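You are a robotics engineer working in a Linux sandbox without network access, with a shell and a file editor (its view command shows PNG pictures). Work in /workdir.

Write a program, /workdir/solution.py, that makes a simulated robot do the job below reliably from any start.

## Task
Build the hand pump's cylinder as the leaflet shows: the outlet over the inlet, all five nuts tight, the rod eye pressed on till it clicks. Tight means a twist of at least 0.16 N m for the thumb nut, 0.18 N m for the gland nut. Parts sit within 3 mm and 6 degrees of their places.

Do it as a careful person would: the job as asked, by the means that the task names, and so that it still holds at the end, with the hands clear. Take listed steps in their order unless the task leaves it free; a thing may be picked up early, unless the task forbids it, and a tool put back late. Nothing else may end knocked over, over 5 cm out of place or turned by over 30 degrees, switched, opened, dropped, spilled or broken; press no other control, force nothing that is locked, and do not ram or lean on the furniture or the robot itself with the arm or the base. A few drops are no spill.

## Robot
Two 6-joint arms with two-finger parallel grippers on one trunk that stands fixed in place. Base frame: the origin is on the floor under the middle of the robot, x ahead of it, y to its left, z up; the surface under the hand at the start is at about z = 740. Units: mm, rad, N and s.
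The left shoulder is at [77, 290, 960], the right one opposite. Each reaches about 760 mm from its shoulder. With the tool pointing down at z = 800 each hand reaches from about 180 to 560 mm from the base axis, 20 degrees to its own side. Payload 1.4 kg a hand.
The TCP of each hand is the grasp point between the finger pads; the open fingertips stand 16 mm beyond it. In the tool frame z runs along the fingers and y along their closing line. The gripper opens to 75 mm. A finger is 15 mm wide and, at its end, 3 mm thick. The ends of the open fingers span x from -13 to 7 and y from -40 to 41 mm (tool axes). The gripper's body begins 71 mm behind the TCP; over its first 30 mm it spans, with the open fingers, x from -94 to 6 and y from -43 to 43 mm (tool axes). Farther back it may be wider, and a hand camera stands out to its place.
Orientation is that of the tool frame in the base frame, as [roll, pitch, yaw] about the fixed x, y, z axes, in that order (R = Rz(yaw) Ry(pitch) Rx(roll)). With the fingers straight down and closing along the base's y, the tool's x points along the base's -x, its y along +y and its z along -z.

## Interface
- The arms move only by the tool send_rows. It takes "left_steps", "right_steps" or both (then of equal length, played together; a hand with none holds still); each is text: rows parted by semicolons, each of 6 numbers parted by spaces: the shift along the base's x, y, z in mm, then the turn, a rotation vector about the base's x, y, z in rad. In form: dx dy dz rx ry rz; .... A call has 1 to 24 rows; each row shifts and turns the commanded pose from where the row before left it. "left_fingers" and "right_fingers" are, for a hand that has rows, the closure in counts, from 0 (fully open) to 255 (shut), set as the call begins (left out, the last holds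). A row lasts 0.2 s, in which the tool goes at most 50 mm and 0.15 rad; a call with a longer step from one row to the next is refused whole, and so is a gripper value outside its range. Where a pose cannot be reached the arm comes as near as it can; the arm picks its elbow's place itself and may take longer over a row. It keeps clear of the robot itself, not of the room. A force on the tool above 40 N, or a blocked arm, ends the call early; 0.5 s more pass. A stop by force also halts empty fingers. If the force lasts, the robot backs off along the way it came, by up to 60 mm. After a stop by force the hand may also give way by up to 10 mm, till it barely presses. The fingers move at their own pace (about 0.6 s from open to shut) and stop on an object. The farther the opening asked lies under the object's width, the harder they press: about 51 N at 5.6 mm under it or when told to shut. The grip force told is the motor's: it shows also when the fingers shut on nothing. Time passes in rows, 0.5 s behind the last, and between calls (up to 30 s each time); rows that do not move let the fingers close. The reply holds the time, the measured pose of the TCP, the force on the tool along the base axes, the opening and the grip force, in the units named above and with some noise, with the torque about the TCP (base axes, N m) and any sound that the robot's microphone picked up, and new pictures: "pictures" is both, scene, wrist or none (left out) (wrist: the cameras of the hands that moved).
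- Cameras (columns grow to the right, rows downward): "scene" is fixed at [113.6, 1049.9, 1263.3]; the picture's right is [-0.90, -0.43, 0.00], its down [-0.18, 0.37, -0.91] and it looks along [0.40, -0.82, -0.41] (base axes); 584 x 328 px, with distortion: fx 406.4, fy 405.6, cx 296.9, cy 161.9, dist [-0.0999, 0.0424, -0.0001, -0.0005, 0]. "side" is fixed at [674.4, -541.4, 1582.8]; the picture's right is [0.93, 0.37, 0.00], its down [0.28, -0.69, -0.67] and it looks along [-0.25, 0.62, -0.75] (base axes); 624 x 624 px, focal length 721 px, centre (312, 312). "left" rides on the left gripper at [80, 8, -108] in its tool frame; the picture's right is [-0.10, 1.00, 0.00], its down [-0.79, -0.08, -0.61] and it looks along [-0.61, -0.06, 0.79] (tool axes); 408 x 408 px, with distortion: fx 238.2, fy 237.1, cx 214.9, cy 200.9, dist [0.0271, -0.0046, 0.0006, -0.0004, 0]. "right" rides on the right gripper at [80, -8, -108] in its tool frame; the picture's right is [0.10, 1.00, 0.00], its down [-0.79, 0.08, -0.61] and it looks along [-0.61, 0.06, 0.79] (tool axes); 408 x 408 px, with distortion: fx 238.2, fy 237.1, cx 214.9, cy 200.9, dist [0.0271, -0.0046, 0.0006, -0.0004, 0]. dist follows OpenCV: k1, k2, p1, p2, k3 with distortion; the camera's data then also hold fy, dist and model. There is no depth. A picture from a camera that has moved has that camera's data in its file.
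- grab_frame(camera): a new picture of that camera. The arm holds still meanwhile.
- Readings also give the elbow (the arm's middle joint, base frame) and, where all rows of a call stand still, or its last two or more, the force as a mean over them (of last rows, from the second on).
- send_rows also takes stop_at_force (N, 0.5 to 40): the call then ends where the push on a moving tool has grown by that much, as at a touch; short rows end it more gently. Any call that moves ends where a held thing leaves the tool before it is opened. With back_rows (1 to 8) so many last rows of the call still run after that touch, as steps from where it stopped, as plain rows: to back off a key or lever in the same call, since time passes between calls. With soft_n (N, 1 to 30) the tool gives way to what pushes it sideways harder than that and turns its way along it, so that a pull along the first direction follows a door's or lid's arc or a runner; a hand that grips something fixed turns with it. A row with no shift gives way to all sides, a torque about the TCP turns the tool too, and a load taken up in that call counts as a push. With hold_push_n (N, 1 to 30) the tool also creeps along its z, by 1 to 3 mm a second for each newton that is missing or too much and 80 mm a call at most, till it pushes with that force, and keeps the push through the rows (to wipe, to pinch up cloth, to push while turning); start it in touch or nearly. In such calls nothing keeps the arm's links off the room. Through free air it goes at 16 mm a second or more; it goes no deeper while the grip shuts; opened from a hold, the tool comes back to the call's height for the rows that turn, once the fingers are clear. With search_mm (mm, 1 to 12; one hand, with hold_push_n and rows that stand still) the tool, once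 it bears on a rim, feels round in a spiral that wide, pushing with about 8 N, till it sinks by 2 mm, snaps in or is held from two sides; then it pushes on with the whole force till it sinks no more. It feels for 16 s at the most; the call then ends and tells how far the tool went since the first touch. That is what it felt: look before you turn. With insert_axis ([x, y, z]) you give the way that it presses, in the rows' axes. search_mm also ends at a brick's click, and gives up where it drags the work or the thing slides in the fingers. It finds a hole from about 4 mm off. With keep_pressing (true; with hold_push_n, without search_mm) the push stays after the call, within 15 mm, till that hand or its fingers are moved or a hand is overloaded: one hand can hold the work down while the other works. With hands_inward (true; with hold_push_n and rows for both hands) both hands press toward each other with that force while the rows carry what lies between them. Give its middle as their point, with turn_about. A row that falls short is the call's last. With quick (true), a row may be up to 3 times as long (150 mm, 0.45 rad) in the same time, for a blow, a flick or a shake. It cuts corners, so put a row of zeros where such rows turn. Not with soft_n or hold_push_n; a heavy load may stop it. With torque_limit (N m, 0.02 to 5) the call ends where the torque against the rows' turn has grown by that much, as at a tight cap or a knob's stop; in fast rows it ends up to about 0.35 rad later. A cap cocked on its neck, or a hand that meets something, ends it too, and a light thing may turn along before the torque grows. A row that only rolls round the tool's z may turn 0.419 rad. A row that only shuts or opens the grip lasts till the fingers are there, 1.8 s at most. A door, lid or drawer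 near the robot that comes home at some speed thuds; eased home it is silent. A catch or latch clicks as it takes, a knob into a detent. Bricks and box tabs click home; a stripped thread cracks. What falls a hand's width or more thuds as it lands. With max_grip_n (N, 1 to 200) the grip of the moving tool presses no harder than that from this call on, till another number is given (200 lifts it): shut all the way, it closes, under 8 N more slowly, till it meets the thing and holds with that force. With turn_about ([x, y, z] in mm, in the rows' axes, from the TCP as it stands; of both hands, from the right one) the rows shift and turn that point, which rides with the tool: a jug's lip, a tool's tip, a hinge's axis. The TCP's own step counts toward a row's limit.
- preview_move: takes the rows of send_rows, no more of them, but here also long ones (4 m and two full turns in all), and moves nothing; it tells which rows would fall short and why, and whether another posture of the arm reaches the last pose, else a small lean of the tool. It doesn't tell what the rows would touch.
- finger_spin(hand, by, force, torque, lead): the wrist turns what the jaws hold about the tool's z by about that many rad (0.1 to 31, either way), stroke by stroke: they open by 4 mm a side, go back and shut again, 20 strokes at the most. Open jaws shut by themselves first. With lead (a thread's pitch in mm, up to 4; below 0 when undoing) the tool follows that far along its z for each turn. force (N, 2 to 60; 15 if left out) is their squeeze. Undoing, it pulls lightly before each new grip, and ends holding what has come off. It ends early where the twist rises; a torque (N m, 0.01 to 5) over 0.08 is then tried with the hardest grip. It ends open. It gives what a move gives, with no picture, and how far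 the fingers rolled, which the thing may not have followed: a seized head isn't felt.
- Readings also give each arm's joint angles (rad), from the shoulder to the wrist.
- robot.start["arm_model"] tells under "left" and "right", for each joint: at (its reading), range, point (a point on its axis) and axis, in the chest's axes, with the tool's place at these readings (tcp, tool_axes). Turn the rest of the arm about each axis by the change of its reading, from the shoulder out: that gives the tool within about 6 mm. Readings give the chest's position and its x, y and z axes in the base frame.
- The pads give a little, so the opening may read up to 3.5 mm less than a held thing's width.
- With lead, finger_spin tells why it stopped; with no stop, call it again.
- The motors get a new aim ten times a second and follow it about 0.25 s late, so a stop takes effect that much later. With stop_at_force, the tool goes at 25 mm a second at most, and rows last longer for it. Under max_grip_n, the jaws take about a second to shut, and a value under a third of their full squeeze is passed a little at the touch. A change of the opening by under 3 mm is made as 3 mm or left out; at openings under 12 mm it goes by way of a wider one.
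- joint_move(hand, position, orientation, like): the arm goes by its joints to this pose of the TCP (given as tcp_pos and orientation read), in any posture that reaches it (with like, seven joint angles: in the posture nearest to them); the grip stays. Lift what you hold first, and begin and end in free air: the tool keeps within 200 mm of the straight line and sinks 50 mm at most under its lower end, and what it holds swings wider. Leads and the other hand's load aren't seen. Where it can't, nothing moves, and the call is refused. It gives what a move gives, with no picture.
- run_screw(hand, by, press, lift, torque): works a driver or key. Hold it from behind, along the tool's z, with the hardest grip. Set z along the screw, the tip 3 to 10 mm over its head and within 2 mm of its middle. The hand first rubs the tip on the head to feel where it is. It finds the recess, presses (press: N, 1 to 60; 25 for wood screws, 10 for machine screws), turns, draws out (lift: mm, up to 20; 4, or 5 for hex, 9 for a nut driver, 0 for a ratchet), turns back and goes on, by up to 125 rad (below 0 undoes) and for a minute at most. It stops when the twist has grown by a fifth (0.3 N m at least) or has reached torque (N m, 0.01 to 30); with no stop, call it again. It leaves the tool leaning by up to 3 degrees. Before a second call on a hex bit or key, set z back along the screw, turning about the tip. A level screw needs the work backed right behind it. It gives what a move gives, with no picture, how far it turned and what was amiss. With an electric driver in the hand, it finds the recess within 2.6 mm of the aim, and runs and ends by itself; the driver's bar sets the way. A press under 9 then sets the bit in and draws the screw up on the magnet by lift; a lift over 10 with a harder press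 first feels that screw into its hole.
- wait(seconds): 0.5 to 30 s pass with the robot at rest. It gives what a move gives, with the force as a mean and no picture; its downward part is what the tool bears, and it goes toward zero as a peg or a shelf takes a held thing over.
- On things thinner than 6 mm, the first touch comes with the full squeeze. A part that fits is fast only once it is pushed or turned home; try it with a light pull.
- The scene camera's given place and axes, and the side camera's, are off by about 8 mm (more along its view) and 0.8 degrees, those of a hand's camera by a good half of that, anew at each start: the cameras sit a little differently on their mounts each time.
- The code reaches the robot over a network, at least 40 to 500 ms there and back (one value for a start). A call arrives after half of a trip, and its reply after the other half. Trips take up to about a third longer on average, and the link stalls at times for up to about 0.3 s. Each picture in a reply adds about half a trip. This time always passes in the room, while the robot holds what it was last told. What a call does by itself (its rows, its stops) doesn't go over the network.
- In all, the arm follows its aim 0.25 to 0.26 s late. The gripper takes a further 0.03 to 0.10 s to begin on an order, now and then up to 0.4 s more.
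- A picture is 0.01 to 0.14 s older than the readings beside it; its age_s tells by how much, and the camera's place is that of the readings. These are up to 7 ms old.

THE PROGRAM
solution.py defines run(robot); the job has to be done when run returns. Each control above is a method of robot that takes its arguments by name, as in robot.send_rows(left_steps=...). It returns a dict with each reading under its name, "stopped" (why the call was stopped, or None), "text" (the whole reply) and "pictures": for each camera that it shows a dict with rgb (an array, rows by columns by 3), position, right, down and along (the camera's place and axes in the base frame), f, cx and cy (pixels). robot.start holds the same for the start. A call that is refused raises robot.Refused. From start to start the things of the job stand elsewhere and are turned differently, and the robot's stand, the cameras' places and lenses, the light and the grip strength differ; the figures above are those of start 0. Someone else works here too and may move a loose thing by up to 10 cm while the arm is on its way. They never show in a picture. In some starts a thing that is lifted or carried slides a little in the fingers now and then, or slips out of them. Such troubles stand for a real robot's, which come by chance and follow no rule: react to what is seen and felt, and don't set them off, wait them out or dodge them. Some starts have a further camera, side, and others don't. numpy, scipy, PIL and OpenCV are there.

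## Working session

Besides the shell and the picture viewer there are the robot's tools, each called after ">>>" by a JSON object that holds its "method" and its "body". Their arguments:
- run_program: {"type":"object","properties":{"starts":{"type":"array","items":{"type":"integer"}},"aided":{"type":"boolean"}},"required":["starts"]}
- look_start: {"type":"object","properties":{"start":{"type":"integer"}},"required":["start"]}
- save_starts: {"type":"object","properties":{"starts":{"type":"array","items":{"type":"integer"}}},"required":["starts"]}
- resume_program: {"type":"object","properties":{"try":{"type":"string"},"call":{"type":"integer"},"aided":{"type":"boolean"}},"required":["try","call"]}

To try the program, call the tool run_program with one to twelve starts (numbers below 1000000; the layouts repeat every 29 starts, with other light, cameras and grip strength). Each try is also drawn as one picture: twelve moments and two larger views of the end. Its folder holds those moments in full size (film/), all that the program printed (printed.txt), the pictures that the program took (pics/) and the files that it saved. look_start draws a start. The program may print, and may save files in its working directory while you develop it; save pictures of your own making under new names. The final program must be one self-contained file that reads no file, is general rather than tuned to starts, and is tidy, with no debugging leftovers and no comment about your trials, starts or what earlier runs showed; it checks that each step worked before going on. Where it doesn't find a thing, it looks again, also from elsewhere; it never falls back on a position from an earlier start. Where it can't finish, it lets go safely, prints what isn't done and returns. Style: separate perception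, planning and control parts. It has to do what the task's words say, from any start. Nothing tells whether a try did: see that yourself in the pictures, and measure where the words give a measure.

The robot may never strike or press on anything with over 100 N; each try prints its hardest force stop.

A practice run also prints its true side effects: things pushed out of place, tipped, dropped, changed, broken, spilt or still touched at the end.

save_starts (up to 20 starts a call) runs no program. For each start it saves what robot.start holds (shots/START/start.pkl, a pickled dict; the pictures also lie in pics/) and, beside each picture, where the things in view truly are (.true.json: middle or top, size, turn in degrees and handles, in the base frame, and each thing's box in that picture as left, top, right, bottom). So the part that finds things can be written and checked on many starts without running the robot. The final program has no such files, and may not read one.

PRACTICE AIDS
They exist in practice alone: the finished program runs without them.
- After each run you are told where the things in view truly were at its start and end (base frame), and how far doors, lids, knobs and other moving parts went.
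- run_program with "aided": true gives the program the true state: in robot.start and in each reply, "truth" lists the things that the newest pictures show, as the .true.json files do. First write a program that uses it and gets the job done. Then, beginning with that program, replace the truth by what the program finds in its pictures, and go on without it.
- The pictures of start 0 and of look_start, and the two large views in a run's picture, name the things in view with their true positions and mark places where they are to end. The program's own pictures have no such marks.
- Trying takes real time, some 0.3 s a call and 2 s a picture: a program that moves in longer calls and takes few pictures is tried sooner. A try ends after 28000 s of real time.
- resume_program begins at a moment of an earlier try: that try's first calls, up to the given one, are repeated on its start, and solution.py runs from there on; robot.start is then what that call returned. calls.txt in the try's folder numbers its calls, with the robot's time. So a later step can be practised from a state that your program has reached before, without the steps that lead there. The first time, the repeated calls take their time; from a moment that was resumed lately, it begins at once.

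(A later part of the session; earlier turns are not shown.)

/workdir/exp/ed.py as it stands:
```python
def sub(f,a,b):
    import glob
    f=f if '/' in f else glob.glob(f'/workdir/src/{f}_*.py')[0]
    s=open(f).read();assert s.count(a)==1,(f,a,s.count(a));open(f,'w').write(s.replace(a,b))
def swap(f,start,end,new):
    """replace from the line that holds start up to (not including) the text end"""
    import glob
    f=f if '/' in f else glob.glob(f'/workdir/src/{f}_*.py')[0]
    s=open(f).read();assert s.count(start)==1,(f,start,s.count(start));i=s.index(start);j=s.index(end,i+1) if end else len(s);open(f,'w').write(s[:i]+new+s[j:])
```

```bash
cd /workdir; ls; ls exp | tr '\n' ' '; wc -l src/*.py; cat shim.sh; cat exp/full.py
```

```text
build.py
exp
old
pics
runs
shim.sh
shots
solution.py
src
start0
truth.py
v
__pycache__ base.py ch.py chk.py close.py d1.py d2.py d3.py d4.py dev.py dims.py dims2.py e1.py e2.py e3.py e4.py e5.py e6.py e7.py ed.py edges.py errmodel.py far.py far2.py fitcams.py fitdims.py fitfinger.py fr.py ft.py full.py hd.py ins.py k1.py k2.py k3.py k4.py k5.py lay.py lg.sh lib.py mock.py mock5.py multi.sh mv.py nut.py p1.py p2.py p3.py q1.py q10.py q11.py q12.py q13.py q14.py q15.py q16.py q17.py q18.py q19.py q2.py q20.py q21.py q22.py q23.py q24.py q3.py q30.py q31.py q32.py q33.py q34.py q35.py q36.py q37.py q38.py q39.py q4.py q40.py q41.py q42.py q43.py q44.py q45.py q46.py q47.py q48.py q49.py q5.py q6.py q7.py q8.py q9.py r1.py r2.py rep.py res.py rg.py show.py stair.py sv.py sv2.py t1.py t2.py tour.py tr.py tt.py vis.py x1.py x2.py x3.py    221 src/a_geometry.py
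   271 src/b_models.py
   534 src/c_estimate.py
   379 src/d_detect.py
   490 src/e_plan.py
   192 src/f_control.py
   392 src/g_hands.py
   538 src/h_task.py
  3017 total
#!/bin/sh
# usage: shim.sh module "args"
printf "import sys\nsys.path.insert(0,'/workdir/exp')\nfrom $1 import *\ndef run(robot):\n    go(robot,$2)\n" > /workdir/solution.py
"""runs the builder with logging and checkpoints; RESUME=(path) to go on from one"""
from lib import *
import lib,traceback,resource
cv2.setNumThreads(1)
class Spy:
    def __init__(s,robot): s.r=robot;s.start=robot.start;s.n=0;s.Refused=robot.Refused;s.truth=[];s.clock=0;s.pics=0;s.t0=time.time()
    def __getattr__(s,name):
        f=getattr(s.r,name)
        def call(**k):
            o=f(**k);s.n+=1;s.clock=o.get('clock',s.clock);s.pics+=len(o.get('pictures') or {})
            if o.get('truth'): s.truth=true_things(o['truth'])
            extra=[l for l in o['text'].split('\n') if l and not l.startswith(('left_','right_','chest','clock','stops so','left joints allow','right joints allow','truth'))]
            if extra: lib.log(f'[{s.n}]',' | '.join(extra)[:200])
            if time.time()-s.t0>8600: raise KeyboardInterrupt
            return o
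        return call
SPY=[None];LOG=[None]
def log(*a):
    t=' '.join(str(np.round(x,2) if isinstance(x,(float,np.ndarray,np.floating)) else x) for x in a).replace('np.float64','').replace('np.float32','')
    LOG[0].write(f'{SPY[0].n:4d} {t}\n');LOG[0].flush()
BAD=[0,5]
def say(*a):
    log('!!',*a);print(f'[{SPY[0].n}]',*a);BAD[0]+=1
    if BAD[0]==BAD[1]: raise SystemExit
import fcntl,ctypes,contextlib
LIBC=ctypes.CDLL('libc.so.6')
@contextlib.contextmanager
def slot(n=4):
    while True:
        for i in range(n):
            f=open(f'/tmp/slot{i}','w')
            try: fcntl.flock(f,fcntl.LOCK_EX|fcntl.LOCK_NB)
            except OSError: f.close();continue
            try: yield
            finally: LIBC.malloc_trim(0);f.close()
            return
        import select;select.select([],[],[],2)
lib.log=log;lib.print=say
def save(job,k):
    keep={}
    for h,a in job.arms.items():
        keep[h]=a.robot,a.reply,a.view._maps;a.robot=None;a.reply={k:v for k,v in a.reply.items() if k!='pictures'};a.view._maps=None
    room=job.world.table_room;job.world.table_room=np.float16(room);sm={h:a.view.smooth for h,a in job.arms.items()}
    for a in job.arms.values(): a.view.smooth=None
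    pickle.dump((SPY[0].n,k,job),open(f'ck_{SPY[0].n}.pkl','wb'));job.world.table_room=room
    for h,a in job.arms.items(): a.robot,a.reply,a.view._maps=keep[h];a.view.smooth=sm[h]
def load(path):
    n,k,job=pickle.load(open(path,'rb'));job.world.table_room=np.float64(job.world.table_room)
    for a in job.arms.values(): a.view.smooth=cv2.GaussianBlur(a.view.rgb.astype(np.float32),(0,0),.6)
    for t in job.world.things: t.shapes,t.surface=SHAPES[t.kind],SURFACE[t.kind];t.__dict__.setdefault('guided',False)
    W=job.world
    if len(W.arms['left'].values)==37:
        C=W.covariance
        for at in (74,37): C=np.insert(np.insert(C,at,0,0),at,0,1);C[at,at]=64
        W.covariance=C;adrift=set()
        for i,(h,a) in enumerate(W.arms.items()): a.values=np.r_[a.values,0];a.slots=slice(38*i,38*i+38);job.arms[h].adrift=adrift
        for t in W.things: t.slots=slice(t.slots.start+2,t.slots.stop+2)
    job.__dict__.setdefault("fitting",None);job.planner.__dict__.setdefault("failures",[]);job.__dict__.setdefault("lost",set());[t.__dict__.setdefault("handle",t.kind) for t in W.things]
    if not hasattr(W,'shunned'): W.shunned=np.vstack([np.zeros((0,3))]+W.pegs);W.pegs=[p.mean(0) for p in W.pegs]
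    return n,k,job
_take=Arm.take
def take(self,reply):
    _take(self,reply)
    if self.hand in (reply.get('pictures') or {}):
        W=self.world;p={k:v for k,v in reply['pictures'][self.hand].items() if k!='rgb'}
        pickle.dump((SPY[0].n,self.hand,p,tuple(self.view.reading),{h:a.values.copy() for h,a in W.arms.items()},[(t.kind,W.pose_of(t),t.carrier if isinstance(t.carrier,str) else None,self.fits.get(t) and self.fits[t][3:]) for t in W.things],[t for _,_,t in SPY[0].truth]),open('views.pkl','ab'))
Arm.take=take
def truly(job,kind,p):
    T=[(norm(origin(P)[:2]-p[:2]),t) for k,P,t in SPY[0].truth if k==kind]
    if not T: return ''
    t=min(T,key=lambda x:x[0])[1];return f"z{t['foot_top_z'][0]-740:.0f}"+(f" tilt{t['tilt']}" if t['tilt']>1 and kind!='ball' else '')
def go(robot,resume=None,last=99,hook=None,hang=0):
    if hang and int(robot.start['left_tcp_pos'][0]*10)%hang==0:
        _at=Fitting.pose_at;print('hang');d=about(EZ,robot.start['left_tcp_pos'][1]*7)@EX*3
        Fitting.pose_at=lambda s,z:shifted(_at(s,z),d*(s.thing.kind=='barrel seal' and z>80))
    spy=SPY[0]=Spy(robot);LOG[0]=open('log.txt','w');out=[];t0=time.time()
    try:
        if resume:
            spy.n,k,job=load(resume)
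            for a in job.arms.values(): a.robot=spy
            a=job.arms['left'];a.take({k:v for k,v in robot.start.items() if k!='pictures'});a.hold_here()
        else:
            job=Builder(spy);k=0
            with slot(): job.survey()
            out.append(f'survey@{spy.n} missing {job.world.missing()}')
            for t in job.world.things: log('have',t.kind,job.world.middle_of(t),int(np.degrees(tilt_of(t.local))),t.score)
            save(job,0)
        if hook: return hook(job)
        steps=job.steps()
        while k<min(last,len(steps)):
            verb,f,a=steps[k];log('=====',k,verb,a,spy.clock);BAD[0]=0;job.attempt(f,*a);k+=1;save(job,k);LIBC.malloc_trim(0);th=job.fitted.get((a+(None,))[:2]) or job.fitted['head',None]
            out.append(f"{verb[0] if verb!='fit' else a[0].replace('thumb ','').replace('barrel seal','seal').replace('gland ','g')}@{spy.n} {truly(job,th.kind,origin(job.world.pose_of(th)))}".strip())
        job.withdraw();out.append('END')
    except Mishap as e: say('Stopped',e);job.withdraw()
    except (SystemExit,KeyboardInterrupt): pass
    except BaseException: log(traceback.format_exc());print(traceback.format_exc()[-700:])
    finally: print(', '.join(out),f't={spy.clock} pics={spy.pics} real={time.time()-t0:.0f} cpu={time.process_time():.0f} mem={resource.getrusage(0).ru_maxrss//1000}')
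```

```bash
cd /workdir; cat exp/p3.py; cat exp/k5.py; cat exp/q47.py; cat exp/q49.py
```

```text
from ed import *
# models
sub('b','''Tube(9.8, HEAD_PLATE, 35, 5.6), Tube(22.3, 0, 5), pipe(11.8)]
    + [ring(4.0, HEAD_PLATE, place) for place in ROD_PLACES],''','''Tube(9.8, HEAD_PLATE, 35, 5.6), Tube(22.3, 0, 5, 14.9),
             OUTLET] + [ring(4.0, z, place) for place in ROD_PLACES for z in (5, HEAD_PLATE)],''')
sub('b','EYE_RING = pose(23.6 * EZ, about(EX, np.pi / 2))','EYE_RING, OUTLET = pose(23.6 * EZ, about(EX, np.pi / 2)), pipe(11.8)')
sub('c','''        self.guided = False  # it is held''','''        self.handle = kind  # the name of the grip by which it is taken
        self.guided = False  # it is held''')
# detection
sub('d','rest = min(np.radians(RESTS.get(kind, (0,))), key','rest = min(np.radians(RESTS.get(kind, (0, 180))), key')
sub('d','def guess_large(self, views, kind, near=None):','def guess_large(self, views, kind, near=None, tilt=0):')
sub('d','''                 if isinstance(shape, Tube) and shape.high > 9 and not origin(shape.frame).any()]
        guesses = self.comb(sights, kind, axial, 0, near, 220)''','''                 if isinstance(shape, Tube) and (shape.high > 9) == (tilt == 0) and not origin(shape.frame).any()]
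        guesses = self.comb(sights, kind, axial, tilt, near, 220)''')
sub('d','pose(origin(T) + square(6, 2), about(EZ, yaw)))','pose(origin(T) + square(6, 2), about(EZ, yaw) @ axes(T)))')
sub('g','''            if not self.confirm(views, self.finder.guess_large(views, kind, near)) and kind in RESTS:
''','''            tilts = (0, 180) if kind == "head" and kind in self.lost else (0,)
            standing = ranked(self.finder.guess_large(views, kind, near, tilt) for tilt in tilts)[0]
            if not self.confirm(views, standing) and kind in RESTS:
''')
sub('g','self.parked, self.last_seen, self.strictness = set(), None, 1.0','self.parked, self.lost, self.last_seen, self.strictness = set(), set(), None, 1.0')
sub('g','''        self.last_seen = self.world.middle_of(thing)
        if thing.kind == "foot":''','''        self.last_seen = self.world.middle_of(thing)
        self.lost.add(thing.kind)
        if thing.kind == "foot":''')
# planning
sub('e','''    "lump": Grip((0, 0, 9), 32, 5, 20),
''','''    "lump": Grip((0, 0, 9), 32, 5, 20),
    "outlet": Grip((0, 0, 63), 11.2, 7, 6),
''')
sub('e','def columns(self, hand, tools, rise):','def columns(self, hand, tools, rise, margin=JOINT_MARGIN):')
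sub('e','3 * np.exp(-abs(room) / 0.06) + 0.6','3 * np.exp(-room.clip(margin) / 0.06) + 0.6')
sub('e','np.where(room > JOINT_MARGIN, cost + 10','np.where(room > margin, cost + 10')
sub('e','shifted(tools, lift[:, None] * EZ), rise - 3)','shifted(tools, lift[:, None] * EZ), rise - 3, -0.02)')
sub('e','square = lean < (0.7 if lying and kind in LARGE else 0.36)','square = lean < (0.7 if lying and kind in (*LARGE, "outlet") else 0.36)')
sub('e','kind, lying = thing.kind, 0 < tilt < 180','kind, lying = thing.kind, tilt % 180 > 0')
sub('e','(GRIPS[thing.kind].width - 2, release_opening(thing.kind))','(GRIPS[thing.handle].width - 2, release_opening(thing.handle))')
sub('e','''    def site_cost(self, places):''','''    def outlet_grasp(self, head):
        """The grasp of the head's pipe, with room to lift it until the head hangs free."""
        goal = Goal(head.local @ OUTLET.frame, 120.0)
        hand, found = min(((hand, self.holds(hand, "outlet", goal, [])) for hand in SIDE),
                          key=lambda pair: pair[1].cost.min())
        way = np.unravel_index(found.cost.argmin(), found.cost.shape)
        self.dbg = found.cost[way], np.degrees(SLANTS[way[0]]), found.tools[way][2, 1]
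        if not np.isfinite(found.cost[way]):
            raise Mishap("no way to turn the head over")
        return Grasp(hand, head.local, inverse(found.tools[way]) @ head.local, found.opening[way], goal.rise)

    def site_cost(self, places):''')
sub('b','Seat(185, 142, 44.8, 44.8, 14, 6)','Seat(185, 142, 44.8, 44.8, 14, 4.5)')
# control
sub('f','''        return self.line(shifted(self.tool(), height * EZ), speed, **options)
''','''        """Goes straight up, and on again after one stop."""
        goal = shifted(self.tool(), height * EZ)
        return self.line(goal, speed, **options) and self.line(goal, speed, **options)
''')
sub('f','''        self.send(self.command()[None], opening, look, **options)
''','''        if self.send(self.command()[None], opening, look, **options):  # a stop also halts the fingers
            self.send(self.command()[None], opening, look, **options)
''')
sub('g','self.arms[grasp.hand], self.world, GRIPS[thing.kind]','self.arms[grasp.hand], self.world, GRIPS[thing.handle]')
sub('g','if not self.holds(arm, thing.kind, 0.0):','if not self.holds(arm, thing.handle, 0.0):')
sub('g','if not self.holds(arm, thing.kind):','if not self.holds(arm, thing.handle):')
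sub('g','max(arm.width, GRIPS[thing.kind].width) + 10','max(arm.width, GRIPS[thing.handle].width) + 10')
sub('g','''        try:
            grasp, stopover = self.planner.next_move(thing, goals)''','''        if thing.kind == "head" and tilt_of(thing.local) > 2:
            return self.turn_over(thing)
        try:
            grasp, stopover = self.planner.next_move(thing, goals)''')
sub('g','''    def rake(self, thing):''','''    def turn_over(self, head):
        """Lifts the overturned head by its pipe, so lightly that it swings down, and sets it down the other way up."""
        grasp, head.handle = self.planner.outlet_grasp(head), "outlet"
        arm, world = self.arms[grasp.hand], self.world
        log("turn over", grasp.hand, np.array(self.planner.dbg))
        self.close_on(head, grasp)
        pivot = apply(grasp.hold @ OUTLET.frame, GRIPS["outlet"].point)
        swung = pose(pivot, about(EY, np.radians(np.arange(-120, 121, 8)))) @ pose(-pivot) @ grasp.hold
        heights = apply(arm.tool(), origin(swung))[:, 2]
        world.place(head, swung[heights.argmin()], 3.0, 0.07, 0.07, arm.hand)
        arm.rise(grasp.rise, 6.0, free=False)
        arm.set_grip(0, GRIPS["head"].squeeze, look=True)
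        self.check_hold(arm, head)
        world.choose(arm.view, head, swung[heights < np.median(heights) + 5], 3.0, 0.07, 0.07)
        self.put(head, self.planner.stopovers(head, [arm.hand], -60))

    def rake(self, thing):''')
sub('c','def choose(self, view, thing, poses, shift, tilt):','def choose(self, view, thing, poses, shift, tilt, spin=0.0):')
sub('c','self.place(thing, before, shift, tilt, carrier=thing.carrier)','self.place(thing, before, shift, tilt, spin, thing.carrier)')
"""drops parts on purpose and lets the builder recover"""
from full import *
import full
INV={v:k for k,v in NAME.items()}
KINDS=['thumb nut','ball','gland nut','piston','eye','disc','thumb nut','barrel','buffer','gland seal','head','barrel seal','thumb nut']
class GiveUp(BaseException): pass
def hook(job):
    W=job.world;spy=SPY[0];seed=int(abs(spy.start['left_tcp_pos'][1])*10);R=np.random.default_rng(seed);S={'armed':None,'n':0,'notes':[]};out=[]
    def say(*a):
        log('!!',*a);S['notes'].append(str(a[0]))
        if len(S['notes'])>6 or spy.n-S['n']>230: raise GiveUp
    lib.print=say
    carry=job.carry
    def dropping(thing,goals):
        if S['armed']!=thing.kind: return carry(thing,goals)
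        S['armed']=None;arm=job.arms[thing.carrier];h=arm.hand
        if R.random()<.65:
            goal=job.planner.placing(h,thing,goals);q=job.planner.joints(h,shifted(goal.pose,goal.rise*EZ)@inverse(thing.local))
            path=paced(h,job.planner.route(h,arm.joints(),q,{round(arm.width)}),38.);arm.drive(path[:min(R.integers(3,9),max(1,len(path)-5))])
        for _ in range(5):
            q=job.planner.joints(h,arm.tool()@pose(R=turn(R.normal(0,[.1,.3,0])*(.4 if thing.kind in LARGE else 1))))
            if joint_room(q)>.05 and job.planner.clearance(h,q,arm.width,carried=apply(thing.local,thing.surface))[0]>10: arm.drive(paced(h,[arm.joints(),q],20.));break
        S['z']=apply(W.pose_of(thing),thing.surface)[:,2].min()-740;S['n']=spy.n;S['notes']=[];S['at']=W.middle_of(thing);log('DROP',thing.kind,S['at'],S['z'])
        arm.set_grip(arm.width+8);arm.set_grip(0);job.lose(thing,'DROPPED')
    job.carry=dropping
    def test(kind):
        place=ROD_PLACES[0]*(kind=='thumb nut')
        for _ in range(8):
            mine=lambda:[t for t in W.loose() if t.kind==kind and all(norm(W.middle_of(t)-o)>15 for o in S['others'])]
            if not mine(): job.search()
            if not mine(): raise Mishap('none found')
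            thing=mine()[0]
            if 'at' in S: S.setdefault('tilt',int(np.degrees(tilt_of(thing.local))))
            if job.move(thing,job.planner.seat_goals(kind,place)): break
        else: raise Mishap('not brought')
        if S['armed']: dropping(thing,job.planner.seat_goals(kind,place)) if kind!='ball' else dropping(thing,job.planner.refuges(thing,MAIN))
        if kind!='ball': job.planner.placing(MAIN,thing,job.planner.seat_goals(kind,place))
        m=W.middle_of(thing);T=[t for k,P,t in spy.truth if k==kind];t=T and min(T,key=lambda t:norm(m-t['centre']));e=np.degrees(tilt_of(W.pose_of(thing)))
        S['end']='?' if not t else 'WRONG' if norm(m-t['centre'])>28 else '' if kind=='ball' or min(abs(t['tilt']-e),abs(180-t['tilt']-e)+99*(kind not in TWO_WAY))<8 else f"TILT{t['tilt']}/{e:.0f}"
        S['used']=spy.n-S['n'];return thing
    k=R.integers(13)
    try:
      while spy.n<900:
        k+=1;kind=KINDS[k%13];things=[t for t in W.loose() if t.kind==kind]
        if not things: continue
        things.pop(R.integers(len(things)));S.clear();S.update(armed=kind,n=spy.n,notes=[],others=[W.middle_of(t) for t in things]);log('=====',kind);n0=spy.n
        try:
            thing=job.attempt(test,kind);res=f"{S['used']}{S['end']}"+(f" m{len(S['notes'])-1}" if len(S['notes'])>1 else '');S['n']=spy.n;S['notes']=[]
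            try: job.put(thing,job.planner.refuges(thing,MAIN))
            except Mishap as e: log('afterwards',e);job.attempt(lambda:None)
        except (GiveUp,Mishap):
            res='FAIL '+S['notes'][-1][:40];log('FAIL');job.last_seen=None;S['n']=spy.n;S['notes']=[]
            if job.missing_large() or W.held_by('left') or W.held_by('right'): out.append(f'{kind}@{n0} {res}');break
            for miss in W.missing(): W.place(W.add(miss,pose(),0,0),pose([-3000,0,-3000]),0,0,0,W.the('foot'))
        out.append(f"{kind}@{n0} h{S.get('z',0):.0f} t{S.get('tilt')}: {res}")
    finally: print('; '.join(out))
def go(robot,**k): full.go(robot,hook=hook,**k)
"""plans the chain of moves from a recorded state"""
from full import *
from show import records
lib.log=lambda *a:None
def state(run,n):
    _,_,job=load(glob.glob(f'../runs/{run}/ck_*.pkl')[0]);W=job.world;r=min((r for r in records(run) if r[0]>n),key=lambda r:r[0])
    W.things=[]
    for k,T,c,f in r[5]: W.add(k,T,.5,.005,.005)
    return job
if __name__=='__main__':
  for a in sys.argv[1:]:
    s,n,kind=a.split(':');kind=kind.replace('_',' ');job=state('043_start'+s,int(n));W,P=job.world,job.planner
    t=max(W.every(kind),key=lambda t:tilt_of(t.local));out=[];t0=time.time()
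    for _ in range(6):
        try: g,st=P.next_move(t,P.seat_goals(kind,ROD_PLACES[0]*(kind=='thumb nut')))
        except Mishap as e: out.append(str(e));break
        out.append(f"t{np.degrees(tilt_of(t.local)):.0f} {g.hand[0]} {np.round(P.dbg,1)}")
        if not st: break
        t.local=st.pose
    print(a,out,int(time.time()-t0))
from show import *
for run,a,b in (('043_start36',134,137),('043_start38',856,859),('043_start41',491,494),('043_start30',407,413),('043_start29',111,117)):
    R=records(run);rr=[r for r in R if a<=r[0]<=b and 'head' not in [t[0] for t in r[5]]][:3];W,v=world_of(rr[-1]);V=[view_of(r) for r in rr];W.table_room+=100;F=Finder(W)
    tr=[t for r in rr for t in r[6] if t['name']=='cylinder head'][-1];m=np.array(tr['centre'])
    G=[F.guess_large(V,'head',m,t) for t in (0,180)]
    th=F.enter(V,ranked(G)[0])
    print(run,m,tr['yaw'],tr['tilt'],[(round(float(g.score),2),apply(g.pose,[12.5,0,17.5]).round().tolist(),int(np.degrees(yaw_of(g.pose)))) for g in G],[f.quality.round(2).item() for f in F.review(V,[th])])
```

```bash
cd /workdir; cat src/g_hands.py
```

```text
# ======================================================================================
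# Control: looking round, taking and putting down
# ======================================================================================

# The tour of looks over the table, for the left arm: heading, reach, height, pitch, roll and lean.
TOUR = np.array([(-0.95, 290, 975, -0.25, 0, 0), (-0.95, 330, 985, 0.3, 0, 0), (-0.95, 440, 970, 0.3, -0.2, 0),
                 (-0.65, 450, 970, 0.3, 0, 0), (-0.3, 430, 970, 0.3, 0.3, 0), (-0.55, 300, 970, -0.05, -1, 0.15),
                 (-0.35, 320, 985, 0.3, 0, 0), (-0.3, 260, 970, -0.3, 0.2, -0.25), (0, 270, 975, -0.05, 1, 0),
                 (0.25, 260, 985, 0.25, 0, 0), (0.6, 235, 985, 0.1, 0.3, 0)])
OVER_ALL, OVER_SMALL = TABLE + 205, TABLE + 62  # heights of the tool that clear parts not yet found
SURE = 0.09  # the surplus of score that leaves no doubt about a part


class Lookout:
    """Moves the arms about, one at a time, to find the parts."""

    def __init__(self, robot):
        self.world = World(MOUNTS)
        self.planner, self.finder = Planner(self.world), Finder(self.world)
        adrift = set()
        self.arms = {hand: Arm(robot, self.world, hand, adrift) for hand in SIDE}
        self.world.anchor()
        self.parked, self.lost, self.last_seen, self.strictness = set(), set(), None, 1.0

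    def go(self, hand, q, **options):
        arm, lowest = self.arms[hand], self.lowest() if self.world.missing() else TABLE
        widths = {round(arm.width), round(options.get("opening", arm.width))}
        corners = self.planner.route(hand, arm.joints(), q, widths, lowest)
        self.parked.discard(hand)
        stopped = arm.drive(paced(hand, corners, 38.0), **options)
        if stopped:
            raise Mishap(f"the {hand} arm was stopped on its way: {stopped}")

    def missing_large(self):
        return [kind for kind in LARGE if kind in self.world.missing()]

    def lowest(self):
        return OVER_ALL if self.missing_large() else OVER_SMALL

    def park(self, hand):
        if hand not in self.parked:
            self.go(hand, self.planner.joints(hand, PARK[hand]))
            self.parked.add(hand)

    def travel(self, hand, T, **options):
        self.park(OTHER[hand])
        arm, q = self.arms[hand], self.planner.joints(hand, T)
        if not joint_room(q) > 0.01:
            q = arm.model.nearest_joints(T, np.where(np.isnan(q), arm.joints(), q))
        self.go(hand, q, **options)

    def view_from(self, hand, q):
        self.park(OTHER[hand])
        self.go(hand, q, opening=75, look=True)
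        return self.arms[hand].view

    def tour(self, scatter=0.0):
        views = []
        for hand, side in SIDE.items():
            stops = TOUR + scatter * self.planner.random.normal(0, [0.15, 25, 10, 0.15, 0.4, 0.15], TOUR.shape)
            for yaw, reach, z, pitch, roll, lean in stops * [side, 1, 1, 1, side, side]:
                ahead = about(EZ, yaw) @ EX
                point = arm_base(hand) * [1, 1, 0] + reach * ahead + z * EZ
                T = pose(point, about(ahead, lean) @ tool_axes(yaw, pitch, roll))
                q = np.clip(self.planner.joints(hand, T), JOINT_LOW + 0.04, JOINT_HIGH - 0.04)
                if joint_room(q) > 0 and self.planner.clearance(hand, q, 75)[0] > 20:
                    views.append(self.view_from(hand, q))
        return views

    def views_of(self, point, count, earlier=(), hands=tuple(SIDE), lowest=None, **wishes):
        """So many views of a point from different sides; earlier ones that show it from near by count."""
        world = self.world
        views = [view for view in earlier
                 if world.shows(view, point) and norm(origin(world.camera_of(view)) - point) < 250]
        while len(views) < count:
            eyes = [origin(world.camera_of(view)) for view in views]
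            views.append(self.view_from(*self.planner.viewpoint(point, eyes, hands, lowest or self.lowest(), **wishes)))
        return views

    def survey(self):
        """Finds the board, the table's outline, the leaflet and the parts."""
        views = [arm.view for arm in self.arms.values()]
        for scatter in (0.0, 0.5, 0.5):
            if not self.world.every("board"):
                views = views[-12:] + self.tour(scatter)
                self.finder.balance(views)
                self.finder.find_board(views)
        if not self.world.every("board"):
            raise Mishap("the parts board was not found")
        self.finder.map_table(views)
        self.identify(views)
        if self.world.missing():
            self.search()

    def identify(self, views, near=None):
        """Enters the missing parts that the views show, after a closer look at each."""
        for kind in self.missing_large():
            tilts = (0, 180) if kind == "head" and kind in self.lost else (0,)
            standing = ranked(self.finder.guess_large(views, kind, near, tilt) for tilt in tilts)[0]
            if not self.confirm(views, standing) and kind in RESTS:
                any(self.confirm_fallen(guess) for guess in self.finder.guess_fallen(views, kind, near, 320)[:3])
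        if not self.missing_large():
            self.identify_small(views)

    def close_views(self, guess, least):
        """Two near views of a large part's guessed place, if the guess scores enough and there is room to look."""
        with contextlib.suppress(Mishap):
            if guess.score > least:
                return self.views_of(apply(guess.pose, MIDDLE[guess.kind]), 2, distance=260, slope=0.8)
        return []

    def confirm(self, views, guess):
        log("  large", guess.kind, guess.score, origin(guess.pose))
        close = self.close_views(guess, 0.1 if guess.kind == "barrel" else 0.18)
        return bool(close) and self.finder.bears_out(close, self.finder.enter(views, guess), 0.0, 1)

    def confirm_fallen(self, guess):
        finder, least = self.finder, 0.08 if guess.kind == "barrel" else 0.18
        close = self.close_views(guess, least)
        better = finder.guess_fallen(close, guess.kind, apply(guess.pose, MIDDLE[guess.kind]), 60)
        log("  fallen", guess.kind, guess.score, origin(guess.pose), [g.score for g in better[:1]])
        if not better or better[0].score <= least + 0.01:
            return False
        thing = finder.enter(close, better[0])
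        return better[0].score > 2 * least or finder.bears_out(close, thing, 0.24, 2)

    def inspect(self, place, close, twice):
        """The best guess at a place, with its pair of views; if it is in doubt, a second pair may be taken."""
        findings = [(Guess(0.0, None, None), [])]
        with contextlib.suppress(Mishap):
            pair = self.views_of(place, 2, close)
            findings.append((self.finder.guess_small(pair, place), pair))
            if twice and self.surplus(findings[-1][0]) < SURE:
                pair = self.views_of(place, 4, pair, [min(SIDE, key=lambda hand: reach_of(hand, place))])[-2:]
                findings.append((self.finder.guess_small(pair, place), pair))
        log("  spot", place, [(g.kind, round(g.score, 2), g.pose is not None and int(np.degrees(tilt_of(g.pose)))) for g, _ in findings[1:]])
        return max(findings[::-1], key=lambda finding: finding[0].score)

    def surplus(self, guess):
        """How far a guess scores above the least that is believed."""
        return guess.score - {"ball": 0.36, "gland nut": 0.48}.get(guess.kind, 0.41) * self.strictness

    def identify_small(self, views):
        """Looks closely at each spot; doubtful findings wait till the clearest spots have all been seen."""
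        world, close, doubtful = self.world, [], []
        places, clearest = list(self.finder.spots(views)), len(PARTS) - len(world.things) + 4
        while world.missing() and (places or doubtful):
            if doubtful and (clearest <= 0 or not places):
                self.admit(*doubtful.pop(int(np.argmax([guess.score for guess, _ in doubtful]))))
                continue
            last = origin(world.camera_of(close[-1])) if close else arm_base(MAIN)
            place = places.pop(int(np.argmin(norm(np.array(places[:len(world.missing())]) - last))))
            if not self.finder.explained(place):
                guess, pair = self.inspect(place, close, clearest > 0)
                close, clearest = [view for view in close[-5:] if view not in pair] + pair, clearest - 1
                if self.surplus(guess) > SURE:
                    self.admit(guess, pair)
                elif self.surplus(guess) > 0:
                    doubtful.append((guess, pair))

    def admit(self, guess, views):
        """Enters a small part, if need be in the stead of a less sure one of its kind."""
        world, middle = self.world, apply(guess.pose, MIDDLE[guess.kind])
        rivals = [thing for thing in world.loose() if thing.kind == guess.kind]
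        if any(norm(world.middle_of(thing) - middle) < 12 for thing in world.things):
            return
        if guess.kind in NUTS and any(norm((peg - middle)[:2]) < 12 for peg in world.pegs):
            return  # a seal's empty peg looks much like a nut
        if guess.kind not in world.missing() and rivals and min(thing.score for thing in rivals) < guess.score - 0.1:
            world.remove(min(rivals, key=lambda thing: thing.score))
        if guess.kind in world.missing():
            self.finder.enter(views, guess)

    def search(self, near=None):
        """Looks for the missing parts: round the place where one was last, then all over the table."""
        if near is not None:
            point = near * [1, 1, 0] + (TABLE + 10) * EZ
            self.identify(self.views_of(point, 3, distance=280), point)
        if self.world.missing():
            self.identify(self.tour(1.0))
        if self.world.missing():
            self.strictness = max(self.strictness - 0.1, 0.7)

    def find_foot(self):
        """Finds the foot anew after it has moved."""
        foot = self.world.the("foot")
        for count in (2, 4):
            views = self.views_of(origin(foot.local) + 50 * EZ, count, lowest=OVER_ALL, distance=300, slope=0.7)
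            guess = self.finder.guess_large(views, "foot", near=origin(foot.local))
            log("  foot", guess.score, motion_between(foot.local, guess.pose))
            if guess.score > 0.25:
                self.world.place(foot, guess.pose, [2, 2, 0.3], 0.002, 0.05)
                if any(is_good(fit, "foot") for fit in self.finder.review(views, [foot])):
                    return
        raise Mishap("the foot is not where it was")


class Hands(Lookout):
    """Takes parts, carries them and puts them down, with either arm."""

    def lose(self, thing, why):
        """Gives up what was known of a part's place."""
        self.last_seen = self.world.middle_of(thing)
        self.lost.add(thing.kind)
        if thing.kind == "foot":
            thing.misses = 2
        else:
            self.world.remove(thing)
        raise Mishap(f"the {thing.kind} {why}")

    def descend(self, arm, goal, start, tolerance, attempts=3, look=False, pause=None):
        """Comes down to goal() from so far above, and again from there until it is near enough; gives whether it is.

        The tolerance is along the pads, across them and in height, and it widens with the attempts.
        The hand goes on from the height pause only if it is well on its way there.
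        """
        bias, height = np.zeros(3), start
        for attempt in range(attempts):
            if height < start:
                arm.rise(start - height)
            stopped = arm.poise(shifted(goal(), bias + start * EZ), shifted(goal(), bias))
            for height in (pause, 0) if pause else (0,):
                stopped = stopped or arm.line(shifted(goal(), bias + height * EZ), 6.0, look=look)
                if stopped:
                    raise Mishap(f"the {arm.hand} arm was stopped on its way down: {stopped}")
                miss, across = origin(arm.tool()) - origin(goal()) - height * EZ, unit(arm.tool()[:3, 1] * [1, 1, 0])
                allowed = tolerance + np.minimum(tolerance, 1.5) * attempt / attempts
                near = abs(np.array([np.cross(across, EZ), across, EZ]) @ miss) < allowed
                if not near[1]:
                    break
            log("    miss", miss, height)
            if near.all():
                return True
            bias = np.clip(bias - miss * (0.7 if norm(miss) > 6 else 1 / (attempt + 2.5)), [-12, -12, -6], 12)
        return False

    def close_on(self, thing, grasp):
        """Comes down over a part, after seeing that it is there, and shuts the fingers on it."""
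        arm, world, grip = self.arms[grasp.hand], self.world, GRIPS[thing.handle]

        def goal():
            return thing.local @ inverse(grasp.hold)

        thing.local = grasp.start
        world.loosen(thing, [1.5, 1.5, 0])
        self.travel(grasp.hand, shifted(goal(), grasp.rise * EZ), opening=grasp.opening, look=True)
        fit = arm.fits.get(thing)  #DBG
        log("  hover", thing.kind, fit and (fit.quality.round(2), fit.surprise.round(1), fit.count))
        if thing.kind != "lump" and not arm.sees(thing):
            self.lose(thing, "is not where it was")
        if thing.kind in NUTS and world.reverse(arm.view, thing):
            raise Mishap(f"the {thing.kind} lies the other way round")
        over = apply(thing.local, thing.surface)[:, 2].max() + 4 - apply(goal(), 16 * EZ)[2]
        spare, stretched = (grasp.opening - grip.width) / 2, arm.joints()[2] < 1.1
        pause = over if over < 24 and thing.kind not in SEALS and (spare < 9 or stretched) else None
        tolerance = [1.6, 1.8, 2.0] if thing.kind in SEALS else [1.8, min(spare - 2, 2.5), 2.4]
        self.planner.failures.append(goal())
        if not self.descend(arm, goal, max(22, (pause or 0) + 14), tolerance, 10, stretched, pause):
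            arm.rise(grasp.rise)
            self.lose(thing, "cannot be reached as it seemed")
        if thing.kind in SEALS and thing.local[2, 3] < world.floor_under(origin(thing.local)) + 3:
            arm.press([shifted(goal(), -0.8 * EZ)] * 5, -1.5 * EZ, 1.0)
        arm.set_grip(0, grip.squeeze)
        log("  width", arm.width)
        if not self.holds(arm, thing.handle, 0.0):
            arm.set_grip(max(grasp.opening, arm.width + 6))
            arm.rise(grasp.rise)
            self.lose(thing, "was not gripped")
        self.planner.failures.clear()

    @staticmethod
    def holds(arm, kind, squash=0.2):
        width = GRIPS[kind].width
        return 8 < arm.width < 40 if kind == "lump" else max((1 - squash) * width - 4, 0.7) < arm.width < width + 3

    def grip(self, thing, grasp):
        arm, world = self.arms[grasp.hand], self.world
        self.close_on(thing, grasp)
        hold = inverse(arm.tool()) @ thing.local
        hold = pose(origin(hold), turn_between(hold[:3, 2], unit(hold[:3, 2] * [1, 0, 1])) @ axes(hold))
        hold[1, 3] = grasp.hold[1, 3]  # the pads square and centre it
        tilt = [0.012, 0.012 + 0.05 * (tilt_of(thing.local) > 0.1)]
        world.place(thing, hold, [0.8, 0.4, 0.7], tilt, 0.012, grasp.hand)

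    def take(self, thing, grasp):
        arm = self.arms[grasp.hand]
        self.grip(thing, grasp)
        hold = thing.local  #DBG
        arm.rise(HOVER, 8.0, look=True, free=False)
        fit = arm.fits.get(thing)  #DBG
        log("  held", fit and (fit.quality.round(2), fit.surprise.round(1), fit.count), motion_between(hold, thing.local), arm.width)
        self.check_hold(arm, thing)

    def check_hold(self, arm, thing):
        if not self.holds(arm, thing.handle):
            self.lose(thing, "slipped out of the fingers")

    def carry(self, thing, goals):
        """Brings a held part over the best of the goals; gives that goal."""
        arm = self.arms[thing.carrier]
        goal = self.planner.placing(arm.hand, thing, goals)
        self.travel(arm.hand, shifted(goal.pose, goal.rise * EZ) @ inverse(thing.local), look=True)
        self.check_hold(arm, thing)
        return goal

    def put(self, thing, goals):
        """Sets a held part down on the table, and sees that it stays there."""
        arm, world = self.arms[thing.carrier], self.world
        goal = self.carry(thing, goals)
        arm.line(shifted(goal.pose, 2 * EZ) @ inverse(thing.local), 6.0, free=False)
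        arm.press([shifted(goal.pose, z * EZ) @ inverse(thing.local) for z in (1, 0.5, 0, 0, 0, 0)], -1.0 * EZ, 1.0)
        self.check_hold(arm, thing)
        tip, gap = apply(arm.tool(), 16 * EZ), (world.middle_of(thing) - apply(goal.pose, MIDDLE[thing.kind]))[2]
        if min(gap, tip[2] - world.floor_under(tip)) > 6 and thing.kind != "lump":
            world.shunned = np.vstack([world.shunned, apply(goal.pose, thing.surface)])
            arm.rise(goal.rise, 8.0, free=False)
            raise Mishap(f"something is under the {thing.kind}")
        rest = np.radians(min(RESTS.get(thing.kind, (0,)), key=lambda tilt: abs(np.radians(tilt) - tilt_of(goal.pose))))
        settling = about(unit(np.cross(EZ, goal.pose[:3, 2])), rest - tilt_of(goal.pose))
        landed = world.resting(thing.kind, settling @ axes(goal.pose), world.middle_of(thing))
        log("  put", motion_between(goal.pose, world.pose_of(thing)))
        arm.set_grip(max(arm.width, GRIPS[thing.handle].width) + 10)
        world.place(thing, landed, [1.5, 1.5, 0.2], 0.002, 0.05)
        arm.rise(goal.rise, 8.0, look=True, free=False)
        if thing.kind == "lump" or not arm.sees(thing):
            self.lose(thing, "is to be looked for where it was put")

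    def move(self, thing, goals=(), nested=False):
        """Takes a part that can go to the goals at once, and says so; else brings it a move nearer to that."""
        if thing.kind == "head" and tilt_of(thing.local) > 2:
            return self.turn_over(thing)
        try:
            grasp, stopover = self.planner.next_move(thing, goals)
        except Mishap:
            if nested:
                raise
            return self.work_free(thing)
        log("move", thing.kind, grasp.hand, np.array(self.planner.dbg), "from", origin(thing.local), int(np.degrees(tilt_of(thing.local))), "to", stopover and origin(stopover.pose))
        self.take(thing, grasp)
        if stopover:
            self.put(thing, [stopover])
        return stopover is None

    def turn_over(self, head):
        """Lifts the overturned head by its pipe, so lightly that it swings down, and sets it down the other way up."""
        grasp, head.handle = self.planner.outlet_grasp(head), "outlet"
        arm, world = self.arms[grasp.hand], self.world
        log("turn over", grasp.hand, np.array(self.planner.dbg))
        self.close_on(head, grasp)
        pivot = apply(grasp.hold @ OUTLET.frame, GRIPS["outlet"].point)
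        swung = pose(pivot, about(EY, np.radians(np.arange(-120, 121, 8)))) @ pose(-pivot) @ grasp.hold
        heights = apply(arm.tool(), origin(swung))[:, 2]
        world.place(head, swung[heights.argmin()], 3.0, 0.07, 0.07, arm.hand)
        arm.rise(grasp.rise, 6.0, free=False)
        arm.set_grip(0, GRIPS["head"].squeeze, look=True)
        self.check_hold(arm, head)
        world.choose(arm.view, head, swung[heights < np.median(heights) + 5], 3.0, 0.07, 0.07)
        self.put(head, self.planner.stopovers(head, [arm.hand], -60))

    def rake(self, thing):
        grasp, way = self.planner.raking(thing)
        arm = self.arms[grasp.hand]

        def goal(rise=7.0):
            return shifted(thing.local @ inverse(grasp.hold), rise * EZ)

        self.travel(arm.hand, goal(grasp.rise), opening=grasp.opening, look=True)
        self.descend(arm, goal, 16, [2, 3, 3], 5, True)
        arm.line(goal(0.0), 3.0, free=False, force=2.0)
        arm.line(shifted(goal(0.0), way), 4.0, free=False, force=2.0)
        arm.rise(HOVER, 8.0, free=False)
        self.lose(thing, "is to be looked for where it was drawn")

    def work_free(self, thing):
        """For a part with no square grasp: moves a neighbour away, draws the part nearer, or takes it anyhow."""
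        world, planner, middle = self.world, self.planner, self.world.middle_of(thing)
        for other in sorted(world.loose(), key=lambda other: norm(world.middle_of(other) - middle))[1:5]:
            if np.isfinite(planner.taking_cost(thing, [other])) and np.isfinite(planner.taking_cost(other)):
                return self.move(other, nested=True)
        if thing.kind not in LARGE and least_reach(middle) > 675:
            return self.rake(thing)
        if thing.kind not in LARGE and thing.kind not in SEALS:
            lump = world.add("lump", pose(), 1.0, 0.0)
            for lift in (0, 3, 6):
                lump.local = pose(middle * [1, 1, 0] + (world.floor_under(middle) + lift) * EZ)
                if np.isfinite(planner.taking_cost(lump, [thing])):
                    world.remove(thing)
                    return self.move(lump, nested=True)
            world.remove(lump)
        self.lose(thing, "cannot be reached")
```

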